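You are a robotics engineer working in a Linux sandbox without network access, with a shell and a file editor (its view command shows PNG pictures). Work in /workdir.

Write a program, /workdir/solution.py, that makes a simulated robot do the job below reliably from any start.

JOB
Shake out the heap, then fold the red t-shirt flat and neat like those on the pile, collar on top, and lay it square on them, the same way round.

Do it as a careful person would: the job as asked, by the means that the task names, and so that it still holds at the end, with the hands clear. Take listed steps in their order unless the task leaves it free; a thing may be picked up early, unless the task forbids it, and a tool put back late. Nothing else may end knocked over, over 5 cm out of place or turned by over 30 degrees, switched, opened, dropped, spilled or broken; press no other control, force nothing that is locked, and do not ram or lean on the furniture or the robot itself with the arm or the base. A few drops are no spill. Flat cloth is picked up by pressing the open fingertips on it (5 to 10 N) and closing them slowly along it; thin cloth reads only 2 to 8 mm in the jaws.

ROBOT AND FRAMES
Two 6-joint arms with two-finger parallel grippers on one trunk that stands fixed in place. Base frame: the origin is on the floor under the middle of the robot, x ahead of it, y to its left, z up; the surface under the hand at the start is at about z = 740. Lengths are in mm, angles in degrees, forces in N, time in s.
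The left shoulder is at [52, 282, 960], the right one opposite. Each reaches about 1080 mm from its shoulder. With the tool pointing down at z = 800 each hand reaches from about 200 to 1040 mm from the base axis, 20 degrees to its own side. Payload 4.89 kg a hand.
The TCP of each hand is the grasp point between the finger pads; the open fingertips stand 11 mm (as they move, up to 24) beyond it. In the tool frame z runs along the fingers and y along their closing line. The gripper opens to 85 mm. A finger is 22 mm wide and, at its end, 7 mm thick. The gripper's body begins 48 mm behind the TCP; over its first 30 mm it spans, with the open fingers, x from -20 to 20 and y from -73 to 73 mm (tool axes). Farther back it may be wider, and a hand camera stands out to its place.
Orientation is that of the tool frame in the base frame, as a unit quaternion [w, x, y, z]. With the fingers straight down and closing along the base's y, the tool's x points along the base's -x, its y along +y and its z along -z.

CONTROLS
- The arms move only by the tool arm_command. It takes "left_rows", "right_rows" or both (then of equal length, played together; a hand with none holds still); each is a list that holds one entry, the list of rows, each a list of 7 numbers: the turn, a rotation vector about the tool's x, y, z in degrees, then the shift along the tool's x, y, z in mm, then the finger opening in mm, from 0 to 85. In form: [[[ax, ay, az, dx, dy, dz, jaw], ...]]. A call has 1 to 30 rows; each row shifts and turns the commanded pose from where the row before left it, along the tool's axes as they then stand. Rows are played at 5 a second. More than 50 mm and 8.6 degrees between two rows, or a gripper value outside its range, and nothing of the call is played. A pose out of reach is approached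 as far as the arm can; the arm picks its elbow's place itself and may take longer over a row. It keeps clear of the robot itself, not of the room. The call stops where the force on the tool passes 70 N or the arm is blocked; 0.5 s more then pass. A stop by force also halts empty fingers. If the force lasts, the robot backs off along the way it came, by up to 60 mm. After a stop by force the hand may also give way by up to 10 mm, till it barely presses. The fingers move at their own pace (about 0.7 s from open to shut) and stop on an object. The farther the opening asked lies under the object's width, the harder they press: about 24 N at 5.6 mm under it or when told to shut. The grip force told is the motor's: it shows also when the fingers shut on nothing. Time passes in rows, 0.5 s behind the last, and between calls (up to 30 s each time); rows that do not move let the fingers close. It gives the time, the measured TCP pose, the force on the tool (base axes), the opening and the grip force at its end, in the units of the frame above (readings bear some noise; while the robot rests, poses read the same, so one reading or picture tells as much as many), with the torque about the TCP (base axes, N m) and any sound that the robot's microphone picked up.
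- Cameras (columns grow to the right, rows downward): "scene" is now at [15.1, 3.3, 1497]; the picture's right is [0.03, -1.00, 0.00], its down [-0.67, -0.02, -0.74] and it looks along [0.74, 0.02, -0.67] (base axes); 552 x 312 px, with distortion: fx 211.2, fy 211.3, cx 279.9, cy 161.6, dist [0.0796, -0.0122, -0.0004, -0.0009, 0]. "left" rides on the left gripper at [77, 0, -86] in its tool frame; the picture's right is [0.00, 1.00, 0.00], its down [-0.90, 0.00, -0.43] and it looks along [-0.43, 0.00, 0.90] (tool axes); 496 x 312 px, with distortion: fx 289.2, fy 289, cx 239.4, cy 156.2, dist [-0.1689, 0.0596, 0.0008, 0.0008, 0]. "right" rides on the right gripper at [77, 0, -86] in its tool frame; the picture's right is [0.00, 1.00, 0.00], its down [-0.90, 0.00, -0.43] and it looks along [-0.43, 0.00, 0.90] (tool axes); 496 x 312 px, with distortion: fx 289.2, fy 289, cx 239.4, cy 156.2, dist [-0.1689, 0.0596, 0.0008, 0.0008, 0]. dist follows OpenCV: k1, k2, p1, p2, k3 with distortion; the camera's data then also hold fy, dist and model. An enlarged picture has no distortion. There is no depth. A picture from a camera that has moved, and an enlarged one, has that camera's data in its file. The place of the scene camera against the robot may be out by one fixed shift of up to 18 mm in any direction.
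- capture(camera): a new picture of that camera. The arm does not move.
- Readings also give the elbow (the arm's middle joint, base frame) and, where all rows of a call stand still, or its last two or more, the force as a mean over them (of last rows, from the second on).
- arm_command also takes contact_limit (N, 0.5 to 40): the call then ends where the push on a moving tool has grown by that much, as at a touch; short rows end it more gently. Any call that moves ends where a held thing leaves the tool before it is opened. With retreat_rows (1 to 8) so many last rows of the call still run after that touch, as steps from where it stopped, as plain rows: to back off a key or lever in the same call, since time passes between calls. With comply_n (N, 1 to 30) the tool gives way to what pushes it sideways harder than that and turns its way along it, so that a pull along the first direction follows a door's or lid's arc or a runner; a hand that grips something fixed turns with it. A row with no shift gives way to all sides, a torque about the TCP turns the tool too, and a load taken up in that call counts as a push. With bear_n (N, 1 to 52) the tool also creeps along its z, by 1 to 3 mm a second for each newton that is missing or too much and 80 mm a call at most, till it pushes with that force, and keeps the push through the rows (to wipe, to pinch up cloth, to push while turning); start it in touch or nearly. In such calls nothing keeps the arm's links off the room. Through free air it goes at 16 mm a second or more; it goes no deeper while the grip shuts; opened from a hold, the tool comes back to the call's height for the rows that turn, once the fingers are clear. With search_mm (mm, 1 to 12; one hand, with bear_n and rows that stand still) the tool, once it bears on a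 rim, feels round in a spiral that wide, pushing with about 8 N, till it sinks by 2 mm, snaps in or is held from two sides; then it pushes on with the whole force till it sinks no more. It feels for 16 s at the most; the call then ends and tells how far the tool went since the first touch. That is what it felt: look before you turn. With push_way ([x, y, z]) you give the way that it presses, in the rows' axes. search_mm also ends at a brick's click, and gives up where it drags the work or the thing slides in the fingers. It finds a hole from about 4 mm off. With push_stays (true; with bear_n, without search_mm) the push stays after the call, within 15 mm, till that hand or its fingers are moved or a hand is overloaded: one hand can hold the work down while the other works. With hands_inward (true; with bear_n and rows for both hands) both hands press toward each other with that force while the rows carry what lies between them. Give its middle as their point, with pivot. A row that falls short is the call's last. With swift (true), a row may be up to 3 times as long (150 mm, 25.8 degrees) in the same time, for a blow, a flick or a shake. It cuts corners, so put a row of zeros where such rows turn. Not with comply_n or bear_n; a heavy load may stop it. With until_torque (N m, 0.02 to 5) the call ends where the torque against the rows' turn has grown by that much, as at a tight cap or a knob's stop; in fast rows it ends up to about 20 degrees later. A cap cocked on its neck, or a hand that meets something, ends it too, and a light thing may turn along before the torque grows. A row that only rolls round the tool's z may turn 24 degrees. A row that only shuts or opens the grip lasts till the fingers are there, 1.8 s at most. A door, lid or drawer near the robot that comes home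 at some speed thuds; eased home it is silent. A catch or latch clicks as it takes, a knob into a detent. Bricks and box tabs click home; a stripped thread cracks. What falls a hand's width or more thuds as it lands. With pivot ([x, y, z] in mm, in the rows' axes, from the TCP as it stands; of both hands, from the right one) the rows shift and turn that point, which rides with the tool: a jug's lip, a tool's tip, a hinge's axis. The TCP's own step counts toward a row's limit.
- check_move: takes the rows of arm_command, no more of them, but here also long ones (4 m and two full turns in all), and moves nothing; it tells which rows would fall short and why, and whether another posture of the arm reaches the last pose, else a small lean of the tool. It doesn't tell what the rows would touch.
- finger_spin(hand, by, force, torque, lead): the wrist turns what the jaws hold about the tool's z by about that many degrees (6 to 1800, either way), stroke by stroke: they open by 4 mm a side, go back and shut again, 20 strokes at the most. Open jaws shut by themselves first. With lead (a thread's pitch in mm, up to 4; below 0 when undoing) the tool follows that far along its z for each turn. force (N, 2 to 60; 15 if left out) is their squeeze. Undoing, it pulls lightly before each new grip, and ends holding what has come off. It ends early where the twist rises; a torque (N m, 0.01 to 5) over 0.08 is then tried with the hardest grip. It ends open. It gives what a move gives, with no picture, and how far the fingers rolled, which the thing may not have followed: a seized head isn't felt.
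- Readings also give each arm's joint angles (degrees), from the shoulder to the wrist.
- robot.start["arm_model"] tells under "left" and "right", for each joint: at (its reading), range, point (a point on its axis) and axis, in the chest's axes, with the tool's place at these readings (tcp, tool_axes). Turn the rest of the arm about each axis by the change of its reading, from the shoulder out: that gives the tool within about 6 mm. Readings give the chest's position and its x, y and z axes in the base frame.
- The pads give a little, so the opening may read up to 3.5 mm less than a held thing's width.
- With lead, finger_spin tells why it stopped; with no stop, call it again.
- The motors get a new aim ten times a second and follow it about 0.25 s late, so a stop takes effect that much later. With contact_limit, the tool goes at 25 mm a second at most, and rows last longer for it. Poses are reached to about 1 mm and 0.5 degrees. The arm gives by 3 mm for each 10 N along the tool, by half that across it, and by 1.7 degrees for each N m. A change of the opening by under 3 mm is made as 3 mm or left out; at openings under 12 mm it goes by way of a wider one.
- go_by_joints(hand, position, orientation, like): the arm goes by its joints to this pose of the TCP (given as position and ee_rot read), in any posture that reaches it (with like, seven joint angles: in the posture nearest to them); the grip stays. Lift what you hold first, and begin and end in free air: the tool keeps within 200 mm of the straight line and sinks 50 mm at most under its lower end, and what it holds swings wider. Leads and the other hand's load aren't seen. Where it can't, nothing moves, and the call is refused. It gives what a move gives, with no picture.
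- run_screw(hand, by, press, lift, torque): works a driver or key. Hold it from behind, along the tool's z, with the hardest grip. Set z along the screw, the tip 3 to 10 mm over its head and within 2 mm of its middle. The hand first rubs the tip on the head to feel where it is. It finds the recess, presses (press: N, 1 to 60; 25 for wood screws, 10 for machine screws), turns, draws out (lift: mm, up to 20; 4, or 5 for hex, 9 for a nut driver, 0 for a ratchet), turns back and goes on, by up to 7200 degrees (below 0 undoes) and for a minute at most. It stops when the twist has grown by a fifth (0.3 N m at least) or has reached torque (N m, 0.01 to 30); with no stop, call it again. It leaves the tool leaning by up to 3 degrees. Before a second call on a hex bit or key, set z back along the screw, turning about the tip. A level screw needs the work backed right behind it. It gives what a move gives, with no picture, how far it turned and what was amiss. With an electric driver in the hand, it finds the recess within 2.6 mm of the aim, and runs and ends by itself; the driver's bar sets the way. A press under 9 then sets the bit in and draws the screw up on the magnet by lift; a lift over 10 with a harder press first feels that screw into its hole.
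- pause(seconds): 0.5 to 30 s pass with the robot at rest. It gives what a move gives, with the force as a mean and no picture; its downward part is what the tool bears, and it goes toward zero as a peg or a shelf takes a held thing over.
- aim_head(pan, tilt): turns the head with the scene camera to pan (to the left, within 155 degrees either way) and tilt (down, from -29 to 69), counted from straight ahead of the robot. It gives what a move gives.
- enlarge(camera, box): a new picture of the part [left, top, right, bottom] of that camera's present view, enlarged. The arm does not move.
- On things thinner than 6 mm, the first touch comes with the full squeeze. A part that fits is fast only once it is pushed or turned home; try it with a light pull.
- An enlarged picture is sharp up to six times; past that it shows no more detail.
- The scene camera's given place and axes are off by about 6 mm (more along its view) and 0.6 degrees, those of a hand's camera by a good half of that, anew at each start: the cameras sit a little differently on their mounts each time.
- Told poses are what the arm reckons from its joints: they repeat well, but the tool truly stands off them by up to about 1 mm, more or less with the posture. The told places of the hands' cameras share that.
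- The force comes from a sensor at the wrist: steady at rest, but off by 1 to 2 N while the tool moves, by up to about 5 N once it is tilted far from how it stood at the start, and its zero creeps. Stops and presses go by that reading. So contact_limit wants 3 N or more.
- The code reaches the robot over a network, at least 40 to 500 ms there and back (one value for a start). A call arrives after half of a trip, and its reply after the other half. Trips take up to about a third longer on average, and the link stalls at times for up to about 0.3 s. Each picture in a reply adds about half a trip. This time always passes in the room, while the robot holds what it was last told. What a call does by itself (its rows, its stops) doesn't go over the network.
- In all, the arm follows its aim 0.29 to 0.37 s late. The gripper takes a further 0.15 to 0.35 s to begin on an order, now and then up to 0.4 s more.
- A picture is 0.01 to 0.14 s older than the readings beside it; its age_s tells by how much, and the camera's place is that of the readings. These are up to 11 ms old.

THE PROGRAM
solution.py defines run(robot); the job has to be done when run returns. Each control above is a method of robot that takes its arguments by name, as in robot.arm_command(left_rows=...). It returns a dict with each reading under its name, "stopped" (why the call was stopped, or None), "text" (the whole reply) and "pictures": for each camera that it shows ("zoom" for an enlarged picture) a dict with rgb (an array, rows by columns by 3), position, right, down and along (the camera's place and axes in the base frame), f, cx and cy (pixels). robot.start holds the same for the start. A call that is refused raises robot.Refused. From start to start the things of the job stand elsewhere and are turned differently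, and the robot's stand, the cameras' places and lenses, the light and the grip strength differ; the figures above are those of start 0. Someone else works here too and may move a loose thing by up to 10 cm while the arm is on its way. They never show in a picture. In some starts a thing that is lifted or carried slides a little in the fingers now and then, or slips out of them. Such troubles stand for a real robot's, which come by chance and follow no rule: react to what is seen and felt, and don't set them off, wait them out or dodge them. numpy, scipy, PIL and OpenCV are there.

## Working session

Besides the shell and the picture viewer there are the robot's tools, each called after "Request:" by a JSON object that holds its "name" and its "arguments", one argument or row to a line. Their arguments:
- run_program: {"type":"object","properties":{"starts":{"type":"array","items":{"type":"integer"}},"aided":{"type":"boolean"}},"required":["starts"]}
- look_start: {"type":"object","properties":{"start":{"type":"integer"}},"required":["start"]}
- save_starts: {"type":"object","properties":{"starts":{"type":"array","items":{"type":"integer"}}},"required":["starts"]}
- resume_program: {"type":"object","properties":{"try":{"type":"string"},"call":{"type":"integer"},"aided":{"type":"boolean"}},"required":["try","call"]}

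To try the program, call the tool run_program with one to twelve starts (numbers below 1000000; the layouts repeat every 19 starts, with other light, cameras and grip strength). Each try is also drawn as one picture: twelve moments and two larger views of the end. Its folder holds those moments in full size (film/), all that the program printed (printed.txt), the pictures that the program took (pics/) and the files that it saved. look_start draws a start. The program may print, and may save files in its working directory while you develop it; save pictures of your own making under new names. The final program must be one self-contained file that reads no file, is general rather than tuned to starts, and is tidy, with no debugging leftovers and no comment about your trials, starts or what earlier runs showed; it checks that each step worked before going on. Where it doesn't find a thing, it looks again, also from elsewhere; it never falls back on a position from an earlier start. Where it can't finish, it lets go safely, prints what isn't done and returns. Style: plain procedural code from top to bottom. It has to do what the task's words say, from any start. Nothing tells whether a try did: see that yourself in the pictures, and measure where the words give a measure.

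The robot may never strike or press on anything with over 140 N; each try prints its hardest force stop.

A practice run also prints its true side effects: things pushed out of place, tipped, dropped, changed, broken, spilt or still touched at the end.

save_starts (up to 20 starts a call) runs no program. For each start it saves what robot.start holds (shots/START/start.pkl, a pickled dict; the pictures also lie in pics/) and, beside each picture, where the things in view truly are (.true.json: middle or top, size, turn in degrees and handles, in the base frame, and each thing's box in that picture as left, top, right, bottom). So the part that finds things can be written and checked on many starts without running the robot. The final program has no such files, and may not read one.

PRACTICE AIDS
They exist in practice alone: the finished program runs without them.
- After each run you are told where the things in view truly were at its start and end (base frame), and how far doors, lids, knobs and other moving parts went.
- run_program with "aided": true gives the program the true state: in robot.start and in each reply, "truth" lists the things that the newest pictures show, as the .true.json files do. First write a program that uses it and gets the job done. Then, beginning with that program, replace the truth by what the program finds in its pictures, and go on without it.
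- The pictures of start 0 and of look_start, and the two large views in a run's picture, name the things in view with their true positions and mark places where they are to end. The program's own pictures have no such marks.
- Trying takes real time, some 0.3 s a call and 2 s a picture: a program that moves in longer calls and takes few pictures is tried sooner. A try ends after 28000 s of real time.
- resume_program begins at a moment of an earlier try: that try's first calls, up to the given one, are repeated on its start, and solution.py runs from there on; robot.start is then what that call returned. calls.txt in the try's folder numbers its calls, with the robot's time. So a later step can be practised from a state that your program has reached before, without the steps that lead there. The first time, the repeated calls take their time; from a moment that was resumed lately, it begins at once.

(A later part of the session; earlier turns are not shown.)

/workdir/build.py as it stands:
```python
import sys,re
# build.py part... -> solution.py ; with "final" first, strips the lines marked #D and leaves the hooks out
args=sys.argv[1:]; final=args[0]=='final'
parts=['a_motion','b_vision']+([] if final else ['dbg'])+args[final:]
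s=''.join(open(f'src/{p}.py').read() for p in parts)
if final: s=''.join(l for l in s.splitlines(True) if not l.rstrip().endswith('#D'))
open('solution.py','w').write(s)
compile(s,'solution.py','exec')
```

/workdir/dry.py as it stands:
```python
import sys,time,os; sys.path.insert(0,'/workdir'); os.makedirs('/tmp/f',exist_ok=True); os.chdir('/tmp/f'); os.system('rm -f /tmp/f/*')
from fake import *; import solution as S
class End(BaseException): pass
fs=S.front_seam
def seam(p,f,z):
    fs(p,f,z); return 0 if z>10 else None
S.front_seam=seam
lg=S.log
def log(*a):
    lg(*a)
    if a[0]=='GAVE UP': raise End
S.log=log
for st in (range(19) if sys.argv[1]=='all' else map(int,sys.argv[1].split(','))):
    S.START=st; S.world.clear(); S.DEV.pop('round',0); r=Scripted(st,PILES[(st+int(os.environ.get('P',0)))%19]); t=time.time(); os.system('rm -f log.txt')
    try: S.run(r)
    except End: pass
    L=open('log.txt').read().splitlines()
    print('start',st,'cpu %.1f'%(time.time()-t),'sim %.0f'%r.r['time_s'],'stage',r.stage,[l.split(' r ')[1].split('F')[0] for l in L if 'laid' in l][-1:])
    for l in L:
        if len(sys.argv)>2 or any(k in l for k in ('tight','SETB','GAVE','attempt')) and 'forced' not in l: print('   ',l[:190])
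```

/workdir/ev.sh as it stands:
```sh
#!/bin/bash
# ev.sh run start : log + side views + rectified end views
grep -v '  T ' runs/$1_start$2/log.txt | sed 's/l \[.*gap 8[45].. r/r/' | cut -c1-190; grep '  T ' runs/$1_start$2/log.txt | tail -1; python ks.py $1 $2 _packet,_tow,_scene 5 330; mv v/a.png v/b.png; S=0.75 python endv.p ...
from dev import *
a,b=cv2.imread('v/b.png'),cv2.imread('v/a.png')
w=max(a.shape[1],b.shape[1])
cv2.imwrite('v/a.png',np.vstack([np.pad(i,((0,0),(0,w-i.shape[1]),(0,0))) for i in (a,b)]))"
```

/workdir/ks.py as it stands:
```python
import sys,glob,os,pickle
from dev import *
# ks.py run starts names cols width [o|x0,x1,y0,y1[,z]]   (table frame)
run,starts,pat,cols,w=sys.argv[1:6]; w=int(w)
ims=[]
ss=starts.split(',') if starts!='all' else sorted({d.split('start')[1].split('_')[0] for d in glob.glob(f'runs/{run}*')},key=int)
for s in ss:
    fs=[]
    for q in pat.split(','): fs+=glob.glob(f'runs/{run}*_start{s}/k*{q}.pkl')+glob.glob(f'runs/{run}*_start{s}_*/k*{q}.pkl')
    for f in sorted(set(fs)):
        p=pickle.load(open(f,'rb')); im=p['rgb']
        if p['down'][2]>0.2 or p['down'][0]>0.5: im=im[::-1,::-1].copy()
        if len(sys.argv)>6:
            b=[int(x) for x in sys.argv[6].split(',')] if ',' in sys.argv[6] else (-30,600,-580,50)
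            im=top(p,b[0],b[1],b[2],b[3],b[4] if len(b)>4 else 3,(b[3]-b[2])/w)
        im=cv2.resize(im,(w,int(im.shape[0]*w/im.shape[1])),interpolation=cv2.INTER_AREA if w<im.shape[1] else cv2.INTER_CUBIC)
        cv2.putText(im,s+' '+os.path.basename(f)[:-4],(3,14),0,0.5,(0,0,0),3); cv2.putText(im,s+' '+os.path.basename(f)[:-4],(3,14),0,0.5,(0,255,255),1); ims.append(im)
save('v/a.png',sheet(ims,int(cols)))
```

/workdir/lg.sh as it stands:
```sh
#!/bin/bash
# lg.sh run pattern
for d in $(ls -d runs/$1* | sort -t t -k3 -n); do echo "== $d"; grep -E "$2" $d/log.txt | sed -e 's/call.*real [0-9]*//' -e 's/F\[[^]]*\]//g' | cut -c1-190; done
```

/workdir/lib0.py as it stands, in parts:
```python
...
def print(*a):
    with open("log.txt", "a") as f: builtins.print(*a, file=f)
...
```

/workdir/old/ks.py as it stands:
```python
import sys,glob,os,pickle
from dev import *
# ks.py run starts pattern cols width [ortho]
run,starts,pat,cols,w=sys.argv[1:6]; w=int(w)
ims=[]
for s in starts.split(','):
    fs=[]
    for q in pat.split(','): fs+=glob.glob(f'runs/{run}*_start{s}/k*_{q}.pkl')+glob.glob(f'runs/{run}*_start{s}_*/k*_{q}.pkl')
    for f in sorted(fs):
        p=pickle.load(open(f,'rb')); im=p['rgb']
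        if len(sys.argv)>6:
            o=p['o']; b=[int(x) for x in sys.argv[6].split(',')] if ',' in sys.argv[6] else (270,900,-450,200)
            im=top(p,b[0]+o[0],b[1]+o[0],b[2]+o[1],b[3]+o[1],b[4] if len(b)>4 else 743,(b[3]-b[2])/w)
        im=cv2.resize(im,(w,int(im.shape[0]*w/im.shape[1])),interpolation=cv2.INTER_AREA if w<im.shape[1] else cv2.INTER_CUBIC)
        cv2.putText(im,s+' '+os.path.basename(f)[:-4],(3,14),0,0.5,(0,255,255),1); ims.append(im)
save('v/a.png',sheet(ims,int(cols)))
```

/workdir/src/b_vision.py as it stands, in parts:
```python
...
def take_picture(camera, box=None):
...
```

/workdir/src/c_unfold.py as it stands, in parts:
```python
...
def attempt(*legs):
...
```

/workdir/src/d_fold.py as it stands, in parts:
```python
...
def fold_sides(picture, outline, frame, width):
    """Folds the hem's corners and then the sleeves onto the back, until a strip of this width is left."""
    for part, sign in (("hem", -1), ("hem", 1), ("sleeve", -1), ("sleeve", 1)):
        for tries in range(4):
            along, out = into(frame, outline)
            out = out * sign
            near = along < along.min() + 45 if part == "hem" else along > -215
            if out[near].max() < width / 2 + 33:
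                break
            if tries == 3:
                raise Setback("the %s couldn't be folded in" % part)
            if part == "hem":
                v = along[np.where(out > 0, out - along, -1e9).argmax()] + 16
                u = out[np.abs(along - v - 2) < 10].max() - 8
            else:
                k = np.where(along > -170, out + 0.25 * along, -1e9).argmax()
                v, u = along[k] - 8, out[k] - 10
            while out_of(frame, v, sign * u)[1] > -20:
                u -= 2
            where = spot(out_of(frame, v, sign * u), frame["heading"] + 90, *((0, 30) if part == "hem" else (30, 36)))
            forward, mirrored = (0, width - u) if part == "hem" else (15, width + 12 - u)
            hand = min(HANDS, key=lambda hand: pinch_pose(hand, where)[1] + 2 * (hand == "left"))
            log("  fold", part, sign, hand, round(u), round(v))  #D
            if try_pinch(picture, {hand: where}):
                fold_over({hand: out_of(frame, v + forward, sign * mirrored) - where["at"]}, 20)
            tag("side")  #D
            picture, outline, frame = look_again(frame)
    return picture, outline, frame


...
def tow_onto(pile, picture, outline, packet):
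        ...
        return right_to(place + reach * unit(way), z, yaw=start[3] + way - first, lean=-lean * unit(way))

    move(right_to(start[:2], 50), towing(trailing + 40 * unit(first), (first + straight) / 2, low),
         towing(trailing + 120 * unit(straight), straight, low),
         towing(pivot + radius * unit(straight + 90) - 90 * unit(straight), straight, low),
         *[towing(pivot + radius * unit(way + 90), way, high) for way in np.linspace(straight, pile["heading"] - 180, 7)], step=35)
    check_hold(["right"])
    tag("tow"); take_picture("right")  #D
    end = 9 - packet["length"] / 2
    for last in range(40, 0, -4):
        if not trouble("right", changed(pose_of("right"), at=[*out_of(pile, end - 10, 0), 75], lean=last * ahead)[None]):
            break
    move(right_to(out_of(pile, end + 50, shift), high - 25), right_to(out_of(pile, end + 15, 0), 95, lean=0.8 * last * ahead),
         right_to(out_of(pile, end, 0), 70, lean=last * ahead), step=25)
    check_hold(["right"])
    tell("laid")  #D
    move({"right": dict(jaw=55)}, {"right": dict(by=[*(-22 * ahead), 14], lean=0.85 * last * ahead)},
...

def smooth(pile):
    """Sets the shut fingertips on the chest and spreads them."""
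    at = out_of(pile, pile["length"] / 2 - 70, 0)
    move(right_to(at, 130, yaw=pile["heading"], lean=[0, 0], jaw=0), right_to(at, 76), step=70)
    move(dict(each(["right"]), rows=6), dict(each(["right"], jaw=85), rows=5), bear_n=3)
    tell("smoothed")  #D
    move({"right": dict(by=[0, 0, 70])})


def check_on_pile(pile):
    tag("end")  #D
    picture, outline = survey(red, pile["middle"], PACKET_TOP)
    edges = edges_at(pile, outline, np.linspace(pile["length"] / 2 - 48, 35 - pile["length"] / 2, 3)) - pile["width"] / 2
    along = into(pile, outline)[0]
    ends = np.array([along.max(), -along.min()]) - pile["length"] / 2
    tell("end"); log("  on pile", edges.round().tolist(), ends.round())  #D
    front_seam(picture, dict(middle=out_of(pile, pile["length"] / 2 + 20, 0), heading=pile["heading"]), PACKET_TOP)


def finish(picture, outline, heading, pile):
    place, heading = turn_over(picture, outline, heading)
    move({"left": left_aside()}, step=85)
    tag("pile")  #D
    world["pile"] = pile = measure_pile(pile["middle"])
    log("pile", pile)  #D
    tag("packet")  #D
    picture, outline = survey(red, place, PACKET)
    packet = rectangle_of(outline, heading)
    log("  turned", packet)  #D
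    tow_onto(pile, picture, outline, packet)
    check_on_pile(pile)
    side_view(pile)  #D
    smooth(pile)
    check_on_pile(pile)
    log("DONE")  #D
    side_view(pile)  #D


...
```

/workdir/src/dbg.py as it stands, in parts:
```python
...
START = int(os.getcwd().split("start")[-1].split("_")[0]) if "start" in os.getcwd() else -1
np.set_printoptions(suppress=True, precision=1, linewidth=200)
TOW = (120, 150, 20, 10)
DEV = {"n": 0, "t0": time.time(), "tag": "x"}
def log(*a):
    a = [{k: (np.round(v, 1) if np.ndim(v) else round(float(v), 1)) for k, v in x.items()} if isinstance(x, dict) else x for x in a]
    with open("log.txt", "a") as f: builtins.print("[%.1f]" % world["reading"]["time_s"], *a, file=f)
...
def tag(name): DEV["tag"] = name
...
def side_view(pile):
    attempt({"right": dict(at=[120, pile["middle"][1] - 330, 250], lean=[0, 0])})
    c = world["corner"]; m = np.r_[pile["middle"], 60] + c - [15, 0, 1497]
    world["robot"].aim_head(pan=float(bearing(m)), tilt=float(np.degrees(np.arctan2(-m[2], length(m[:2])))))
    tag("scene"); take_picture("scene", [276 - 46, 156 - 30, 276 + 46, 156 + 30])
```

Request:
{"name": "resume_program", "arguments": {
  "try": "019_start49",
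  "call": 100,
  "aided": true
}}

```text
start 49: the program ran to its end; ended at 321 s after 46 calls; force stops 0; side effects: none; picture: runs/024_start49/film.png
truly, at the start (base frame, mm): red t-shirt middle [776.0, -238.0, 772.0], its own corners (two of the hem, then the upper outer ends) [[745.0, -165.0, 741.0], [777.0, -230.0, 741.0], [699.0, -317.0, 741.0], [830.0, -160.0, 741.0]], the middle of its top edge [782.0, -324.0, 745.0], 21% lying open; light switch rocker middle [934.0, -300.0, 1193.0], turned to 7.0 degrees (shut -7.0, open 7.0); door middle [864.0, 349.0, 999.0], turned to 0.0 degrees (shut 0.0, open 100.0)
truly, at the end (base frame, mm): red t-shirt middle [599.0, -828.0, 804.0], its own corners (two of the hem, then the upper outer ends) [[700.0, -787.0, 800.0], [685.0, -878.0, 799.0], [621.0, -825.0, 803.0], [657.0, -815.0, 805.0]], the middle of its top edge [716.0, -836.0, 791.0], 29% lying open; mug middle [220.0, -1160.0, 847.0], turned 110.0 degrees; green water bowl middle [130.0, -1280.0, 828.0], turned 90.0 degrees; folded blue t-shirt middle [617.0, -830.0, 779.0], turned -95.0 degrees; folded yellow t-shirt middle [627.0, -833.0, 758.0], turned -98.0 degrees
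truly, parts that move: light switch rocker turns from -7 (shut) to 7 (open) degrees: 7 at the start, 7 to 7 on the way, 7 at the end; door turns from 0 (shut) to 100 (open) degrees: 0 at the start, 0 to 0 on the way, 0 at the end
```

```bash
cd /workdir && ./ev.sh 024 49
```

```text
[224.2] halved call 1 real 2 r [ 150 -235  500    0  -12    0] F[ 0.1 -0.5  0.1] gap 84.7
[224.2]   packet {'middle': array([ 339.2, -220. ]), 'length': 211.0, 'heading': 12.7, 'width': 189.5}
[228.2]   shift [ 2. 12.] 0.007
[228.2]   shift [8. 4.] 0.015
[234.9] pinched call 6 real 62 l [ 234 -168   10  -77    4  -17] F[0.4 1.6 8.6] gap 6.8 r [ 272 -303    8  103    0    0] F[-0.3  1.4  7.3] gap 8.2
[242.9] laid call 8 real 147 l [ 370 -185   16 -125   11  -19] F[-0.9 -0.2  2.3] gap 6.5 r [ 288 -305   17   55    7   10] F[-1.1  1.6  0.9] gap 7.1
[253.3]   survey error [-4.7  2. ]
[253.3]   notches [ 1.1 11.5]
[253.3] pile {'middle': array([ 266.1, -713.7]), 'length': 215.6, 'heading': -3.9, 'width': 171.8}
[260.6]   survey error [ 5.  -1.7]
[260.6]   turned {'middle': array([ 256.9, -197.1]), 'length': 228.3, 'heading': 151.1, 'width': 200.0}
[263.0]   shift [-0. -4.] 0.017
[269.0] pinched call 22 real 226 r [ 348 -249    3   61    0    0] F[ 0.2 -0.3  6.7] gap 4.1
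[283.6] laid call 26 real 355 r [ 161 -706   69  -94   40   -3] F[-0.5  1.1 -2.1] gap 3.7
[291.6]   survey error [ 4.8 -2.5]
[291.6] end call 31 real 374 r [ 266 -674  282   90    9  -25] F[ 0.3  0.4 -0.6] gap 85.3
[291.6]       B {'centre': [617.0, -830.0, 779.0], 'size': [189.0, 229.0, 21.0], 'yaw': -95.0, 'tilt': 0, 'foot_top_z': [769.0, 790.0]}
[291.6]   on pile [[2.0, 20.0], [7.0, 18.0], [6.0, 8.0]] [-4. 17.]
[291.6]   seam 0.031 depth 91 aside -16
[308.1] smoothed call 36 real 446 r [ 303 -717   53   -4    0    0] F[-0.1 -0.4 -0.3] gap 85.3
[315.7]   survey error [ 5.1 -2.4]
[315.7] end call 41 real 467 r [ 266 -674  280   90    9  -25] F[ 0.9  0.4 -0.6] gap 85.3
[315.7]       B {'centre': [617.0, -830.0, 779.0], 'size': [189.0, 229.0, 21.0], 'yaw': -95.0, 'tilt': 0, 'foot_top_z': [769.0, 790.0]}
[315.7]   on pile [[10.0, 14.0], [13.0, 13.0], [8.0, 7.0]] [-2. 14.]
[315.7]   seam 0.036 depth 77 aside 6
[315.7] DONE
[315.7]       T [[350, -671, 60], [335, -762, 59], [271, -709, 63], [307, -699, 65], [366, -720, 51]] 0.29 89.0
```

View /workdir/v/a.png

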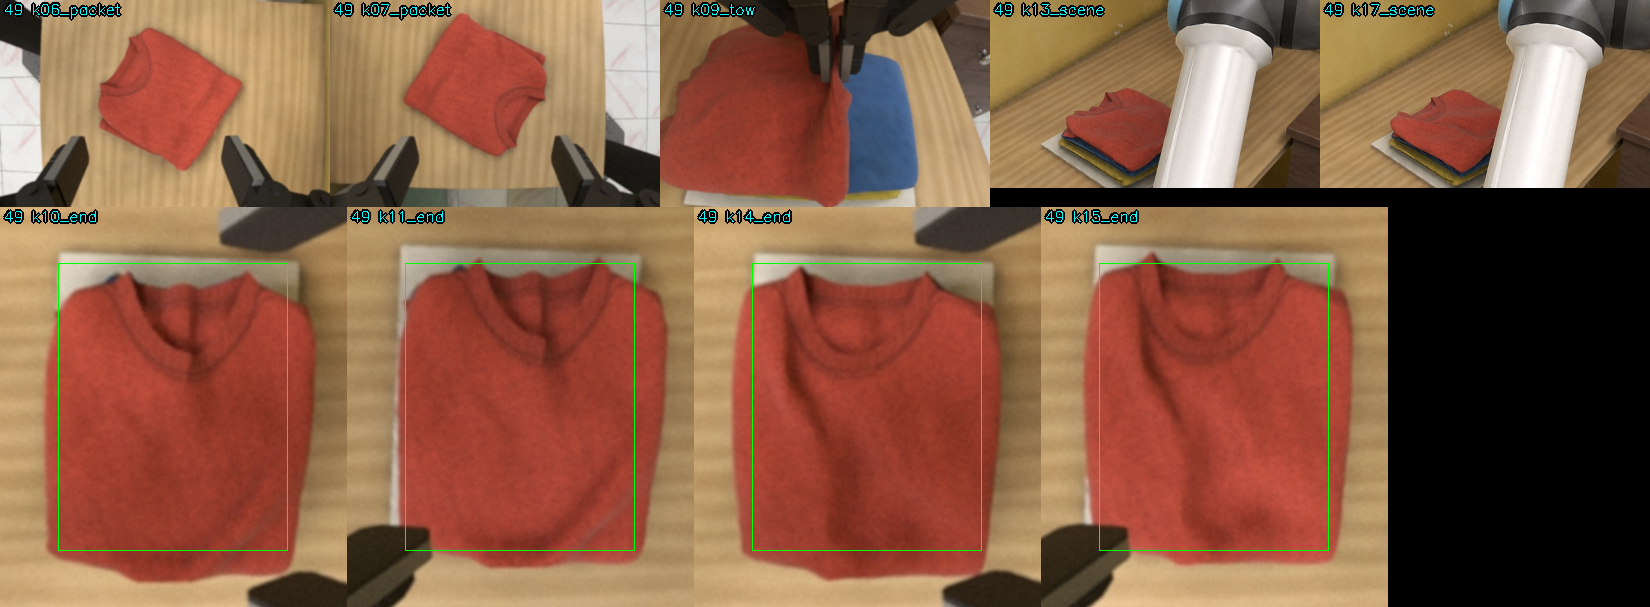

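```bash
cd /workdir && python - <<'E'
import glob,re,numpy as np
np.set_printoptions(linewidth=200,suppress=True)
R=[]
for d in sorted(glob.glob('runs/019*')):
    for l in open(d+'/log.txt'):
        if '  edges' in l:
            e=np.array(eval(l.split('edges')[1])); R.append(e); print(d[-7:],e.sum(0),((e[0]-e[1])/2).round())
R=np.array(R); print(R.mean(0).round()); print(R.sum(1).mean(0).round(), R.sum(1).std(0).round())
E
python ks.py 019 49,59,62,69,38,66 _side 8 230 -20,540,-470,30
```

```text
start38 [179. 190. 188. 190. 190. 186. 177. 165.] [-18. -13.  -8.  -6.  -5.  -8. -10. -10.]
start38 [169. 172. 176. 182. 180. 177. 171. 158.] [-10. -11. -11. -10. -11. -12.  -8.  -8.]
start39 [174. 193. 197. 196. 194. 192. 187. 174.] [3. 4. 4. 2. 1. 1. 2. 1.]
start42 [183. 184. 184. 190. 189. 187. 177. 166.] [-4. -5. -5. -5. -6. -6. -4. -1.]
start48 [172. 180. 180. 183. 186. 185. 181. 170.] [-6. -6. -4. -4. -4. -2. -0. -1.]
start49 [188. 193. 198. 203. 201. 197. 189. 175.] [-7. -6. -4. -4. -4. -6. -6. -8.]
start49 [172. 178. 180. 188. 188. 186. 179. 170.] [ -7.  -9. -10.  -9.  -7.  -8.  -6.  -3.]
start52 [186. 190. 187. 188. 187. 188. 184. 170.] [-10.  -8.  -4.  -2.   0.   0.  -5.  -5.]
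start59 [174. 187. 187. 187. 188. 191. 191. 183.] [ 1. -0.  0.  0.  0. -0. -4. -6.]
start60 [173. 176. 179. 186. 186. 186. 182. 168.] [ 2.  0. -2. -2. -3. -4. -4. -4.]
start60 [183. 190. 190. 192. 190. 187. 187. 172.] [-2. -2. -1.  2.  2.  2.  2.  2.]
start62 [171. 184. 189. 190. 188. 185. 184. 168.] [-4. -2. -2.  0.  0. -2. -3. -2.]
start66 [183. 196. 196. 196. 191. 189. 182. 170.] [-0. -4. -3. -3. -2. -2. -3. -1.]
start69 [176. 182. 179. 178. 178. 183. 178. 164.] [-1. -1.  2.  0.  0. -2. -5. -6.]
start85 [170. 180. 182. 187. 187. 186. 178. 170.] [4. 1. 0. 0. 2. 2. 1. 1.]
[[85. 88. 90. 92. 92. 90. 87. 81.]
 [92. 97. 96. 97. 97. 97. 94. 88.]]
[177. 185. 186. 189. 188. 187. 182. 170.] [6. 7. 7. 6. 5. 4. 5. 5.]
```

View /workdir/v/a.png

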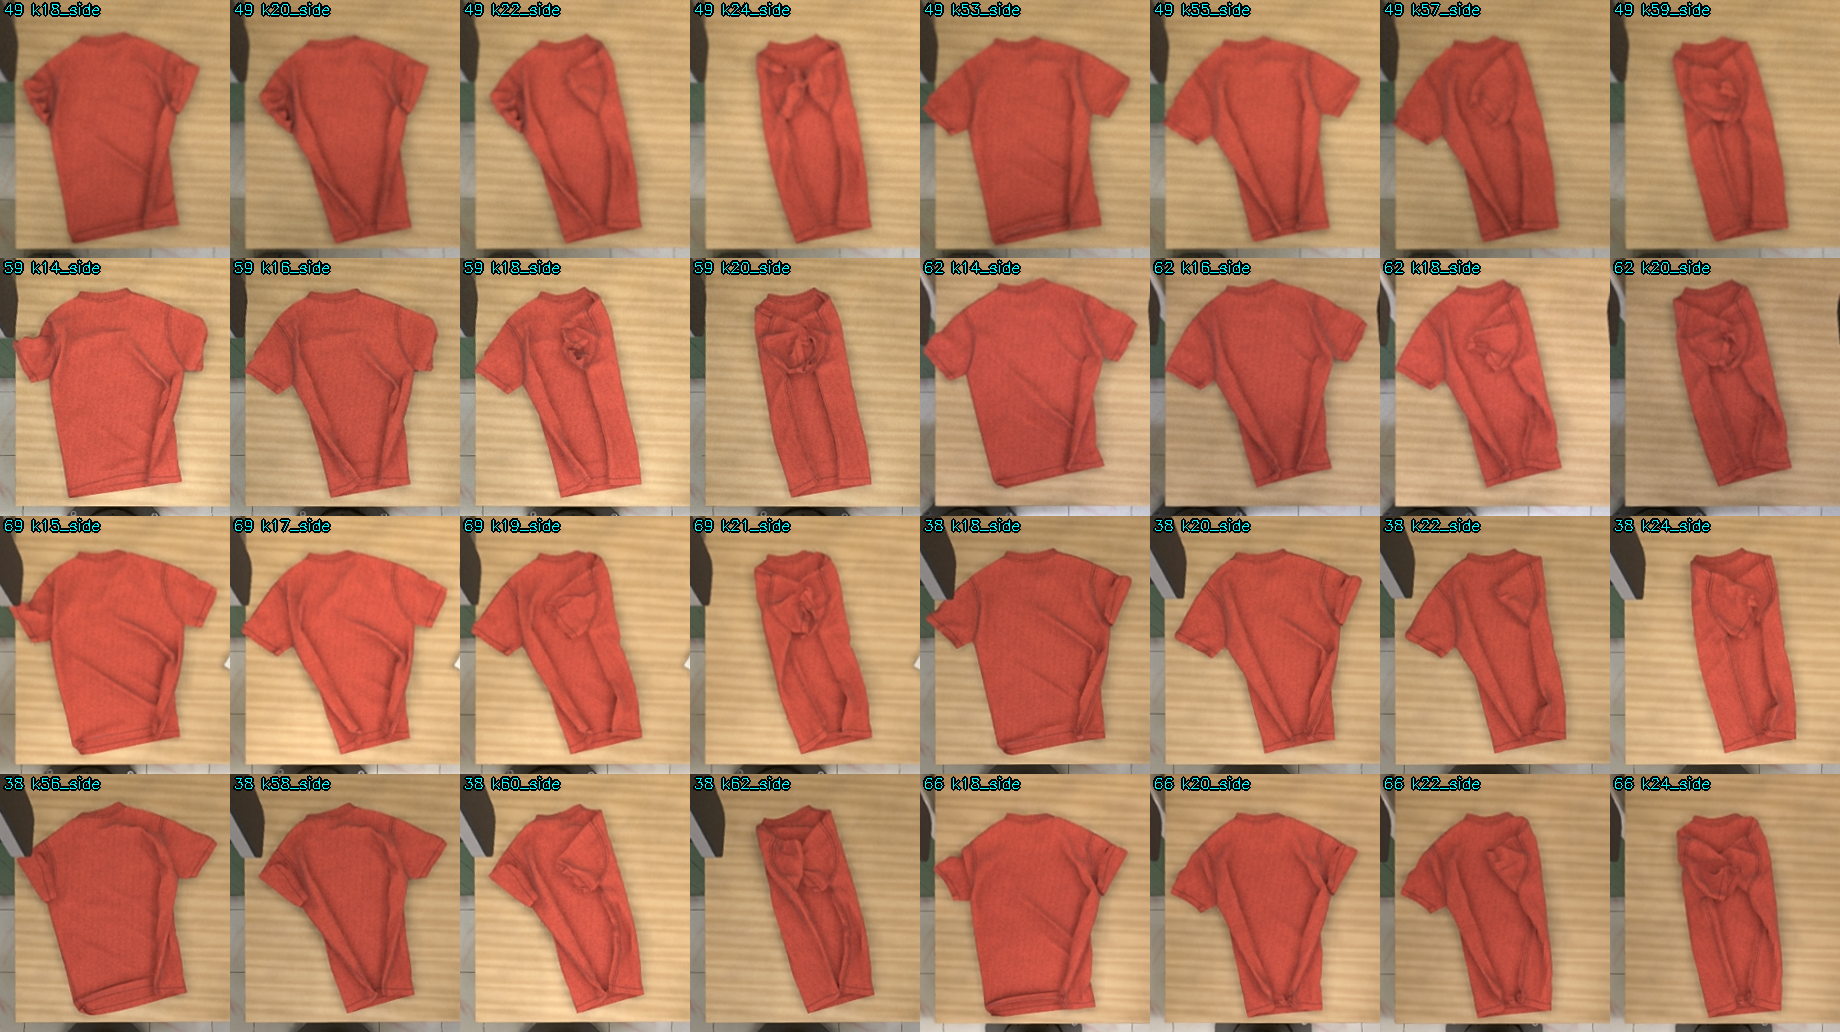

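```bash
cd /workdir && python - <<'E'
s=open('src/d_fold.py').read()
s=s.replace('(0, width - u) if part == "hem" else (15, width + 12 - u)','(0, width - 4 - u) if part == "hem" else (15, width - u)')
s=s.replace('end = 9 - packet["length"] / 2','end = 18 - packet["length"] / 2')
a=s.index("def smooth(");b=s.index("def check_on_pile")
s=s[:a]+s[b:]
s=s.replace('''    side_view(pile)  #D
    smooth(pile)
    check_on_pile(pile)
''','')
open('src/d_fold.py','w').write(s)
s=open('src/dbg.py').read()
s=s.replace('TOW = (120, 150, 20, 10)','TOW = [(105, 132, -10, 12), (90, 118, 5, 12)][START % 2]')
s=s.replace('''attempt({"right": dict(at=[120, pile["middle"][1] - 330, 250], lean=[0, 0])})''','''attempt({"right": dict(at=[120, pile["middle"][1] - 330, 250], yaw=0, lean=[0, 0])})
    for way in (-90,):
        m = pile["middle"]
        if attempt({"right": dict(at=[m[0], m[1] + 250, 110], yaw=-90, lean=[0, -35])}):
            tag("low"); take_picture("right")
    return''')
open('src/dbg.py','w').write(s)
E
python build.py c_unfold d_fold && python dry.py 0,9,12,16,4
```

```text
start 0 cpu 7.5 sim 213 stage 11 ['[ 264 -689   70  -70   37   14] ']
start 9 cpu 7.1 sim 213 stage 11 ['[ 151 -705   70  -75    8    2] ']
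start 12 cpu 7.5 sim 216 stage 11 ['[ 194 -574   70 -120   21  -12] ']
start 16 cpu 7.3 sim 213 stage 11 ['[ 245 -684   70 -101   39   -8] ']
start 4 cpu 6.1 sim 212 stage 11 ['[  96 -632   70 -107   23   -7] ']
```

Request:
{"name": "run_program", "arguments": {
  "starts": [57,20,22,23,63,46,104,68,50,51,54,37],
  "aided": true
}}

```text
start 57: the program ran to its end; ended at 246 s after 123 calls; force stops 0; side effects: none; picture: runs/025_start57/film.png
truly, at the start (base frame, mm): red t-shirt middle [818.0, 15.0, 772.0], its own corners (two of the hem, then the upper outer ends) [[806.0, 93.0, 741.0], [821.0, 22.0, 741.0], [725.0, -44.0, 741.0], [885.0, 75.0, 741.0]], the middle of its top edge [804.0, -71.0, 745.0], 20% lying open; light switch rocker middle [884.0, -50.0, 1193.0], turned to 7.0 degrees (shut -7.0, open 7.0); door middle [814.0, 599.0, 999.0], turned to 0.0 degrees (shut 0.0, open 100.0)
truly, at the end (base frame, mm): red t-shirt middle [636.0, -519.0, 804.0], its own corners (two of the hem, then the upper outer ends) [[696.0, -442.0, 791.0], [730.0, -561.0, 804.0], [657.0, -477.0, 809.0], [697.0, -543.0, 809.0]], the middle of its top edge [748.0, -472.0, 773.0], 28% lying open; folded yellow t-shirt middle [644.0, -513.0, 758.0], turned -72.0 degrees; white laundry board middle [650.0, -513.0, 744.0], turned -72.0 degrees; folded blue t-shirt middle [623.0, -527.0, 779.0], turned -68.0 degrees
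truly, parts that move: light switch rocker turns from -7 (shut) to 7 (open) degrees: 7 at the start, 7 to 7 on the way, 7 at the end; door turns from 0 (shut) to 100 (open) degrees: 0 at the start, 0 to 0 on the way, 0 at the end

start 20: the program ran to its end; ended at 310 s after 135 calls; force stops 0; side effects: none; picture: runs/025_start20/film.png
truly, at the start (base frame, mm): red t-shirt middle [793.0, -241.0, 772.0], its own corners (two of the hem, then the upper outer ends) [[798.0, -162.0, 741.0], [797.0, -235.0, 741.0], [689.0, -278.0, 741.0], [876.0, -196.0, 741.0]], the middle of its top edge [760.0, -322.0, 745.0], 20% lying open; door middle [864.0, 349.0, 999.0], turned to 0.0 degrees (shut 0.0, open 100.0); light switch rocker middle [934.0, -300.0, 1193.0], turned to 7.0 degrees (shut -7.0, open 7.0)
truly, at the end (base frame, mm): red t-shirt middle [524.0, -797.0, 803.0], its own corners (two of the hem, then the upper outer ends) [[595.0, -731.0, 799.0], [641.0, -800.0, 805.0], [521.0, -768.0, 801.0], [582.0, -823.0, 807.0]], the middle of its top edge [627.0, -742.0, 791.0], 28% lying open; folded yellow t-shirt middle [542.0, -788.0, 758.0], turned -65.0 degrees; folded blue t-shirt middle [536.0, -793.0, 779.0], turned -62.0 degrees; white laundry board middle [538.0, -786.0, 744.0], turned -64.0 degrees
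truly, parts that move: door turns from 0 (shut) to 100 (open) degrees: 0 at the start, 0 to 0 on the way, 0 at the end; light switch rocker turns from -7 (shut) to 7 (open) degrees: 7 at the start, 7 to 7 on the way, 7 at the end

start 22: the program ran to its end; ended at 288 s after 113 calls; force stops 0; side effects: none; picture: runs/025_start22/film.png
truly, at the start (base frame, mm): red t-shirt middle [822.0, -139.0, 772.0], its own corners (two of the hem, then the upper outer ends) [[833.0, -60.0, 741.0], [828.0, -133.0, 741.0], [718.0, -170.0, 741.0], [890.0, -103.0, 746.0]], the middle of its top edge [786.0, -218.0, 745.0], 19% lying open; door middle [814.0, 450.0, 999.0], turned to 0.0 degrees (shut 0.0, open 100.0); folded blue t-shirt middle [628.0, -676.0, 779.0], turned -95.0 degrees; folded yellow t-shirt middle [638.0, -677.0, 758.0], turned -98.0 degrees; white laundry board middle [633.0, -671.0, 744.0], turned -96.0 degrees
truly, at the end (base frame, mm): red t-shirt middle [580.0, -214.0, 754.0], its own corners (two of the hem, then the upper outer ends) [[476.0, -192.0, 751.0], [517.0, -117.0, 751.0], [563.0, -238.0, 756.0], [546.0, -198.0, 761.0]], the middle of its top edge [488.0, -140.0, 750.0], 28% lying open; light switch rocker middle [884.0, -200.0, 1193.0], turned to 7.0 degrees (shut -7.0, open 7.0); folded blue t-shirt middle [628.0, -676.0, 779.0], turned -95.0 degrees; folded yellow t-shirt middle [638.0, -677.0, 758.0], turned -98.0 degrees; white laundry board middle [633.0, -671.0, 744.0], turned -96.0 degrees
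truly, parts that move: door turns from 0 (shut) to 100 (open) degrees: 0 at the start, 0 to 0 on the way, 0 at the end; light switch rocker turns from -7 (shut) to 7 (open) degrees: 7 at the start, 7 to 7 on the way, 7 at the end

start 23: the program ran to its end; ended at 261 s after 123 calls; force stops 0; side effects: none; picture: runs/025_start23/film.png
truly, at the start (base frame, mm): red t-shirt middle [827.0, -165.0, 773.0], its own corners (two of the hem, then the upper outer ends) [[828.0, -86.0, 741.0], [833.0, -158.0, 741.0], [728.0, -210.0, 741.0], [894.0, -117.0, 747.0]], the middle of its top edge [802.0, -249.0, 745.0], 19% lying open; door middle [814.0, 450.0, 999.0], turned to 0.0 degrees (shut 0.0, open 100.0); light switch rocker middle [884.0, -200.0, 1193.0], turned to 7.0 degrees (shut -7.0, open 7.0)
truly, at the end (base frame, mm): red t-shirt middle [460.0, -664.0, 805.0], its own corners (two of the hem, then the upper outer ends) [[565.0, -658.0, 795.0], [530.0, -735.0, 803.0], [474.0, -656.0, 800.0], [441.0, -723.0, 803.0]], the middle of its top edge [576.0, -698.0, 795.0], 26% lying open; folded blue t-shirt middle [473.0, -663.0, 779.0], turned -105.0 degrees; folded yellow t-shirt middle [483.0, -663.0, 758.0], turned -108.0 degrees; white laundry board middle [479.0, -660.0, 744.0], turned -106.0 degrees
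truly, parts that move: door turns from 0 (shut) to 100 (open) degrees: 0 at the start, 0 to 0 on the way, 0 at the end; light switch rocker turns from -7 (shut) to 7 (open) degrees: 7 at the start, 7 to 7 on the way, 7 at the end

start 63: the program ran to its end; ended at 302 s after 136 calls; force stops 0; side effects: none; picture: runs/025_start63/film.png
truly, at the start (base frame, mm): red t-shirt middle [783.0, -314.0, 772.0], its own corners (two of the hem, then the upper outer ends) [[755.0, -239.0, 741.0], [784.0, -306.0, 741.0], [703.0, -390.0, 741.0], [840.0, -239.0, 741.0]], the middle of its top edge [786.0, -401.0, 745.0], 20% lying open; door middle [814.0, 300.0, 999.0], turned to 0.0 degrees (shut 0.0, open 100.0); light switch rocker middle [884.0, -350.0, 1193.0], turned to 7.0 degrees (shut -7.0, open 7.0)
truly, at the end (base frame, mm): red t-shirt middle [598.0, -717.0, 790.0], its own corners (two of the hem, then the upper outer ends) [[650.0, -809.0, 791.0], [601.0, -885.0, 785.0], [676.0, -654.0, 768.0], [663.0, -618.0, 780.0]], the middle of its top edge [658.0, -570.0, 743.0], 35% lying open; folded yellow t-shirt middle [606.0, -758.0, 758.0], turned -75.0 degrees; folded blue t-shirt middle [594.0, -770.0, 779.0], turned -72.0 degrees; white laundry board middle [601.0, -763.0, 744.0], turned -74.0 degrees
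truly, parts that move: door turns from 0 (shut) to 100 (open) degrees: 0 at the start, 0 to 0 on the way, 0 at the end; light switch rocker turns from -7 (shut) to 7 (open) degrees: 7 at the start, 7 to 7 on the way, 7 at the end

start 46: the program ran to its end; ended at 316 s after 135 calls; force stops 0; side effects: none; picture: runs/025_start46/film.png
truly, at the start (base frame, mm): red t-shirt middle [785.0, -129.0, 772.0], its own corners (two of the hem, then the upper outer ends) [[803.0, -52.0, 741.0], [790.0, -124.0, 741.0], [676.0, -149.0, 741.0], [874.0, -99.0, 741.0]], the middle of its top edge [740.0, -204.0, 745.0], 20% lying open; folded blue t-shirt middle [536.0, -579.0, 779.0], turned -114.0 degrees; folded yellow t-shirt middle [545.0, -575.0, 758.0], turned -117.0 degrees; white laundry board middle [543.0, -577.0, 744.0], turned -115.0 degrees; light switch rocker middle [884.0, -150.0, 1193.0], turned to 7.0 degrees (shut -7.0, open 7.0); door middle [814.0, 499.0, 999.0], turned to 0.0 degrees (shut 0.0, open 100.0)
truly, at the end (base frame, mm): red t-shirt middle [536.0, -573.0, 806.0], its own corners (two of the hem, then the upper outer ends) [[625.0, -583.0, 806.0], [588.0, -670.0, 803.0], [584.0, -555.0, 812.0], [567.0, -606.0, 804.0]], the middle of its top edge [649.0, -608.0, 790.0], 27% lying open; folded blue t-shirt middle [536.0, -579.0, 779.0], turned -114.0 degrees; folded yellow t-shirt middle [545.0, -575.0, 758.0], turned -117.0 degrees; white laundry board middle [543.0, -577.0, 744.0], turned -115.0 degrees
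truly, parts that move: light switch rocker turns from -7 (shut) to 7 (open) degrees: 7 at the start, 7 to 7 on the way, 7 at the end; door turns from 0 (shut) to 100 (open) degrees: 0 at the start, 0 to 0 on the way, 0 at the end

start 104: the program ran to its end; ended at 312 s after 124 calls; force stops 0; side effects: none; picture: runs/025_start104/film.png
truly, at the start (base frame, mm): red t-shirt middle [712.0, 34.0, 772.0], its own corners (two of the hem, then the upper outer ends) [[703.0, 112.0, 741.0], [716.0, 40.0, 741.0], [617.0, -22.0, 741.0], [784.0, 93.0, 741.0]], the middle of its top edge [695.0, -51.0, 745.0], 20% lying open; light switch rocker middle [784.0, 0.0, 1193.0], turned to 7.0 degrees (shut -7.0, open 7.0)
truly, at the end (base frame, mm): red t-shirt middle [424.0, -512.0, 802.0], its own corners (two of the hem, then the upper outer ends) [[512.0, -430.0, 793.0], [523.0, -555.0, 796.0], [434.0, -478.0, 802.0], [467.0, -549.0, 802.0]], the middle of its top edge [548.0, -517.0, 791.0], 29% lying open; folded blue t-shirt middle [436.0, -492.0, 779.0], turned -77.0 degrees; folded yellow t-shirt middle [446.0, -480.0, 758.0], turned -79.0 degrees; white laundry board middle [440.0, -487.0, 744.0], turned -78.0 degrees; door middle [714.0, 649.0, 999.0], turned to 0.0 degrees (shut 0.0, open 100.0)
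truly, parts that move: light switch rocker turns from -7 (shut) to 7 (open) degrees: 7 at the start, 7 to 7 on the way, 7 at the end; door turns from 0 (shut) to 100 (open) degrees: 0 at the start, 0 to 0 on the way, 0 at the end

start 68: the program ran to its end; ended at 313 s after 135 calls; force stops 0; side effects: none; picture: runs/025_start68/film.png
truly, at the start (base frame, mm): red t-shirt middle [776.0, -238.0, 772.0], its own corners (two of the hem, then the upper outer ends) [[745.0, -165.0, 741.0], [777.0, -230.0, 741.0], [699.0, -317.0, 741.0], [830.0, -160.0, 741.0]], the middle of its top edge [782.0, -324.0, 745.0], 21% lying open; door middle [864.0, 349.0, 999.0], turned to 0.0 degrees (shut 0.0, open 100.0); light switch rocker middle [934.0, -300.0, 1193.0], turned to 7.0 degrees (shut -7.0, open 7.0)
truly, at the end (base frame, mm): red t-shirt middle [611.0, -841.0, 803.0], its own corners (two of the hem, then the upper outer ends) [[718.0, -817.0, 801.0], [691.0, -893.0, 806.0], [644.0, -806.0, 804.0], [615.0, -904.0, 804.0]], the middle of its top edge [725.0, -881.0, 791.0], 27% lying open; folded blue t-shirt middle [617.0, -830.0, 779.0], turned -95.0 degrees; folded yellow t-shirt middle [627.0, -833.0, 758.0], turned -98.0 degrees; white laundry board middle [623.0, -826.0, 744.0], turned -97.0 degrees
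truly, parts that move: door turns from 0 (shut) to 100 (open) degrees: 0 at the start, 0 to 0 on the way, 0 at the end; light switch rocker turns from -7 (shut) to 7 (open) degrees: 7 at the start, 7 to 7 on the way, 7 at the end

start 50: the program ran to its end; ended at 309 s after 136 calls; force stops 0; side effects: none; picture: runs/025_start50/film.png
truly, at the start (base frame, mm): red t-shirt middle [700.0, -41.0, 772.0], its own corners (two of the hem, then the upper outer ends) [[723.0, 35.0, 741.0], [705.0, -36.0, 741.0], [590.0, -53.0, 741.0], [791.0, -16.0, 741.0]], the middle of its top edge [649.0, -112.0, 745.0], 21% lying open; door middle [764.0, 549.0, 999.0], turned to 0.0 degrees (shut 0.0, open 100.0); folded blue t-shirt middle [520.0, -525.0, 779.0], turned -121.0 degrees; folded yellow t-shirt middle [528.0, -522.0, 758.0], turned -123.0 degrees; light switch rocker middle [834.0, -100.0, 1193.0], turned to 7.0 degrees (shut -7.0, open 7.0); white laundry board middle [526.0, -524.0, 744.0], turned -122.0 degrees
truly, at the end (base frame, mm): red t-shirt middle [506.0, -525.0, 805.0], its own corners (two of the hem, then the upper outer ends) [[577.0, -544.0, 802.0], [529.0, -614.0, 798.0], [561.0, -528.0, 813.0], [505.0, -584.0, 811.0]], the middle of its top edge [620.0, -578.0, 772.0], 29% lying open; folded blue t-shirt middle [511.0, -518.0, 779.0], turned -121.0 degrees; folded yellow t-shirt middle [525.0, -520.0, 758.0], turned -123.0 degrees; white laundry board middle [526.0, -524.0, 744.0], turned -122.0 degrees
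truly, parts that move: door turns from 0 (shut) to 100 (open) degrees: 0 at the start, 0 to 0 on the way, 0 at the end; light switch rocker turns from -7 (shut) to 7 (open) degrees: 7 at the start, 7 to 7 on the way, 7 at the end

start 51: the program ran to its end; ended at 301 s after 136 calls; force stops 0; side effects: none; picture: runs/025_start51/film.png
truly, at the start (base frame, mm): red t-shirt middle [765.0, -21.0, 772.0], its own corners (two of the hem, then the upper outer ends) [[784.0, 56.0, 741.0], [771.0, -16.0, 741.0], [657.0, -41.0, 741.0], [846.0, 10.0, 746.0]], the middle of its top edge [721.0, -96.0, 745.0], 20% lying open; door middle [764.0, 549.0, 999.0], turned to 0.0 degrees (shut 0.0, open 100.0); light switch rocker middle [834.0, -100.0, 1193.0], turned to 7.0 degrees (shut -7.0, open 7.0)
truly, at the end (base frame, mm): red t-shirt middle [543.0, -636.0, 806.0], its own corners (two of the hem, then the upper outer ends) [[646.0, -622.0, 804.0], [619.0, -717.0, 796.0], [559.0, -614.0, 819.0], [553.0, -674.0, 799.0]], the middle of its top edge [663.0, -654.0, 788.0], 27% lying open; folded blue t-shirt middle [546.0, -630.0, 779.0], turned -104.0 degrees; folded yellow t-shirt middle [560.0, -632.0, 758.0], turned -107.0 degrees; white laundry board middle [559.0, -630.0, 744.0], turned -105.0 degrees
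truly, parts that move: door turns from 0 (shut) to 100 (open) degrees: 0 at the start, 0 to 0 on the way, 0 at the end; light switch rocker turns from -7 (shut) to 7 (open) degrees: 7 at the start, 7 to 7 on the way, 7 at the end

start 54: the program ran to its end; ended at 282 s after 136 calls; force stops 0; side effects: none; picture: runs/025_start54/film.png
truly, at the start (base frame, mm): red t-shirt middle [835.0, 140.0, 773.0], its own corners (two of the hem, then the upper outer ends) [[802.0, 211.0, 741.0], [839.0, 148.0, 741.0], [769.0, 55.0, 741.0], [882.0, 221.0, 741.0]], the middle of its top edge [851.0, 53.0, 745.0], 20% lying open; light switch rocker middle [884.0, 50.0, 1193.0], turned to 7.0 degrees (shut -7.0, open 7.0); folded blue t-shirt middle [634.0, -465.0, 779.0], turned -103.0 degrees; folded yellow t-shirt middle [644.0, -466.0, 758.0], turned -105.0 degrees; white laundry board middle [640.0, -462.0, 744.0], turned -104.0 degrees
truly, at the end (base frame, mm): red t-shirt middle [624.0, -471.0, 803.0], its own corners (two of the hem, then the upper outer ends) [[744.0, -476.0, 794.0], [712.0, -531.0, 796.0], [631.0, -442.0, 802.0], [615.0, -524.0, 803.0]], the middle of its top edge [736.0, -515.0, 794.0], 26% lying open; folded blue t-shirt middle [634.0, -465.0, 779.0], turned -103.0 degrees; folded yellow t-shirt middle [644.0, -466.0, 758.0], turned -105.0 degrees; white laundry board middle [640.0, -462.0, 744.0], turned -104.0 degrees
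truly, parts that move: light switch rocker turns from -7 (shut) to 7 (open) degrees: 7 at the start, 7 to 7 on the way, 7 at the end

start 37: the program ran to its end; ended at 271 s after 122 calls; force stops 0; side effects: none; picture: runs/025_start37/film.png
truly, at the start (base frame, mm): red t-shirt middle [829.0, -15.0, 773.0], its own corners (two of the hem, then the upper outer ends) [[823.0, 64.0, 742.0], [835.0, -8.0, 741.0], [734.0, -69.0, 741.0], [882.0, 39.0, 747.0]], the middle of its top edge [811.0, -101.0, 745.0], 19% lying open; light switch rocker middle [884.0, -50.0, 1193.0], turned to 7.0 degrees (shut -7.0, open 7.0); door middle [814.0, 599.0, 999.0], turned to 0.0 degrees (shut 0.0, open 100.0)
truly, at the end (base frame, mm): red t-shirt middle [610.0, -492.0, 808.0], its own corners (two of the hem, then the upper outer ends) [[720.0, -454.0, 800.0], [691.0, -544.0, 796.0], [639.0, -451.0, 817.0], [606.0, -547.0, 805.0]], the middle of its top edge [732.0, -491.0, 798.0], 24% lying open; folded blue t-shirt middle [621.0, -494.0, 779.0], turned -99.0 degrees; folded yellow t-shirt middle [631.0, -497.0, 758.0], turned -101.0 degrees; white laundry board middle [627.0, -490.0, 744.0], turned -100.0 degrees
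truly, parts that move: light switch rocker turns from -7 (shut) to 7 (open) degrees: 7 at the start, 7 to 7 on the way, 7 at the end; door turns from 0 (shut) to 100 (open) degrees: 0 at the start, 0 to 0 on the way, 0 at the end
```

```bash
cd /workdir && ./lg.sh 025 "packet|turned|on pile|DONE|GAVE|SETB|tight|!!|pile \{|first" | sed -e "s/'middle': array//; s/'//g"; S=0.9 python endv.py 025 1 6
```

```text
== runs/025_start20
[13.6] first {([ 178.6, -683.6]), length: 213.9, heading: 28.9, width: 170.4}
[231.8]   packet {([ 344.5, -216.3]), length: 210.0, heading: 7.5, width: 170.0}
[264.2] pile {([ 178.3, -683.5]), length: 213.2, heading: 28.9, width: 170.5}
[272.3]   turned {([ 253.8, -193.4]), length: 225.6, heading: 143.7, width: 174.9}
[302.0]   on pile [[12.0, 9.0], [4.0, 9.0], [2.0, 0.0]] [4. 9.]
[302.0] DONE
== runs/025_start22
[17.8] first {([ 314.1, -668.3]), length: 215.6, heading: -3.9, width: 173.0}
[257.7]   packet {([ 356.2, -207.4]), length: 222.1, heading: 10.4, width: 177.7}
[280.3]   !! the left forearm leant on something, up to 36 N
[280.3] GAVE UP the arm was stopped: stopped in row 4 (left hand): the arm was blocked; the commanded pose is now the measured one
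== runs/025_start23
[14.4] first {([ 170., -646.]), length: 220.7, heading: -13.6, width: 176.3}
[186.9]   packet {([ 362.7, -203.6]), length: 219.2, heading: 13.7, width: 176.2}
[216.5] pile {([ 169.3, -646.2]), length: 219.4, heading: -13.4, width: 176.3}
[222.9]   turned {([ 260.8, -193.2]), length: 230.8, heading: 145.5, width: 180.2}
[252.1]   on pile [[-4.0, 13.0], [-1.0, 8.0], [-1.0, -5.0]] [7. 8.]
[252.1] DONE
== runs/025_start37
[12.2] first {([ 315. , -628.3]), length: 212.0, heading: -7.6, width: 169.8}
[195.3]   packet {([ 334.2, -213.6]), length: 210.1, heading: 8.8, width: 172.8}
[224.9] pile {([ 315. , -628.5]), length: 211.6, heading: -7.5, width: 169.7}
[231.2]   turned {([ 258.8, -185.3]), length: 234.6, heading: 143.0, width: 173.5}
[262.5]   on pile [[4.0, -8.0], [3.0, -2.0], [-13.0, -9.0]] [13.  9.]
[262.5] DONE
== runs/025_start46
[16.3] first {([ 235. , -613.1]), length: 215.4, heading: -22.8, width: 171.2}
[240.8]   packet {([ 346.7, -214.7]), length: 209.0, heading: 9.9, width: 173.9}
[269.1] pile {([ 235.7, -613.3]), length: 215.7, heading: -22.8, width: 171.4}
[275.9]   turned {([ 264. , -198.7]), length: 226.1, heading: 146.5, width: 183.1}
[307.5]   on pile [[7.0, 3.0], [5.0, -1.0], [10.0, -6.0]] [16.  2.]
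[307.5] DONE
== runs/025_start50
[12.6] first {([ 267.7, -616.8]), length: 215.6, heading: -29.5, width: 171.7}
[230.6]   packet {([ 332.6, -210.7]), length: 217.4, heading: 9.2, width: 177.1}
[258.0] pile {([ 268. , -616.5]), length: 215.7, heading: -29.6, width: 172.2}
[264.4]   turned {([ 256.6, -192.8]), length: 236.9, heading: 147.1, width: 181.6}
[300.4]   on pile [[-4.0, 12.0], [-2.0, 12.0], [-0.0, 4.0]] [13. 10.]
[300.4] DONE
== runs/025_start51
[12.6] first {([ 301. , -716.6]), length: 218.6, heading: -13.2, width: 174.7}
[229.7]   packet {([ 343.1, -214.4]), length: 209.8, heading: 12.7, width: 176.1}
[256.5] pile {([ 301.2, -716.9]), length: 218.7, heading: -13.2, width: 174.7}
[263.1]   turned {([ 257.4, -192.5]), length: 234.4, heading: 147.8, width: 190.6}
[292.6]   on pile [[-2.0, 12.0], [-1.0, 8.0], [1.0, 5.0]] [15.  7.]
[292.6] DONE
== runs/025_start54
[11.1] first {([ 331.7, -689.7]), length: 216.7, heading: -11.5, width: 173.8}
[206.2]   packet {([ 367.3, -213.1]), length: 234.5, heading: 13.0, width: 173.8}
[232.0] pile {([ 330.8, -689.7]), length: 216.5, heading: -11.3, width: 173.8}
[238.7]   turned {([ 259.4, -199.6]), length: 216.8, heading: 151.2, width: 178.6}
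[273.1]   on pile [[-11.0, 19.0], [-6.0, 14.0], [-3.0, 3.0]] [17.  5.]
[273.1] DONE
== runs/025_start57
[12.1] first {([ 340.8, -655.6]), length: 214.3, heading: 20.4, width: 171.6}
[173.9]   packet {([ 343.4, -210.2]), length: 214.5, heading: 12.4, width: 180.5}
[201.8] pile {([ 341.6, -655.2]), length: 214.8, heading: 20.5, width: 171.6}
[209.0]   turned {([ 251.2, -190.3]), length: 239.0, heading: 144.7, width: 184.2}
[237.9]   on pile [[17.0, 9.0], [7.0, 2.0], [4.0, -0.0]] [9. 9.]
[237.9] DONE
== runs/025_start63
[14.9] first {([ 289.5, -610.3]), length: 217.0, heading: 18.5, width: 172.7}
[224.8]   packet {([ 331. , -201.8]), length: 223.1, heading: -7.6, width: 194.9}
[255.4] pile {([ 289.4, -610.5]), length: 215.7, heading: 18.4, width: 172.6}
[261.1]   turned {([ 244.9, -226.3]), length: 275.7, heading: 170.9, width: 175.1}
[294.3]   on pile [[101.0, -94.0], [33.0, -21.0], [-9.0, 17.0]] [30. 34.]
[294.3] DONE
== runs/025_start68
[15.9] first {([ 265.7, -714.2]), length: 212.6, heading: -4.5, width: 169.0}
[233.9]   packet {([ 340.1, -221. ]), length: 207.7, heading: 10.3, width: 170.4}
[262.2] pile {([ 266. , -713.8]), length: 212.4, heading: -4.7, width: 169.0}
[270.7]   turned {([ 254.2, -196.3]), length: 232.0, heading: 147.3, width: 179.1}
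[304.8]   on pile [[-8.0, 32.0], [-8.0, 18.0], [3.0, 3.0]] [18.  7.]
[304.8] DONE
== runs/025_start104
[13.9] first {([ 226.6, -680.9]), length: 217.5, heading: 14.7, width: 173.4}
[224.0]   packet {([ 350.5, -209. ]), length: 211.5, heading: 13.0, width: 177.6}
[256.8] pile {([ 226.2, -681. ]), length: 217.0, heading: 14.7, width: 173.3}
[266.2]   turned {([ 262.7, -194.1]), length: 229.2, heading: 142.4, width: 195.5}
[302.3]   on pile [[-5.0, 39.0], [-3.0, 31.0], [4.0, 11.0]] [ 2. 19.]
[302.3] DONE
```

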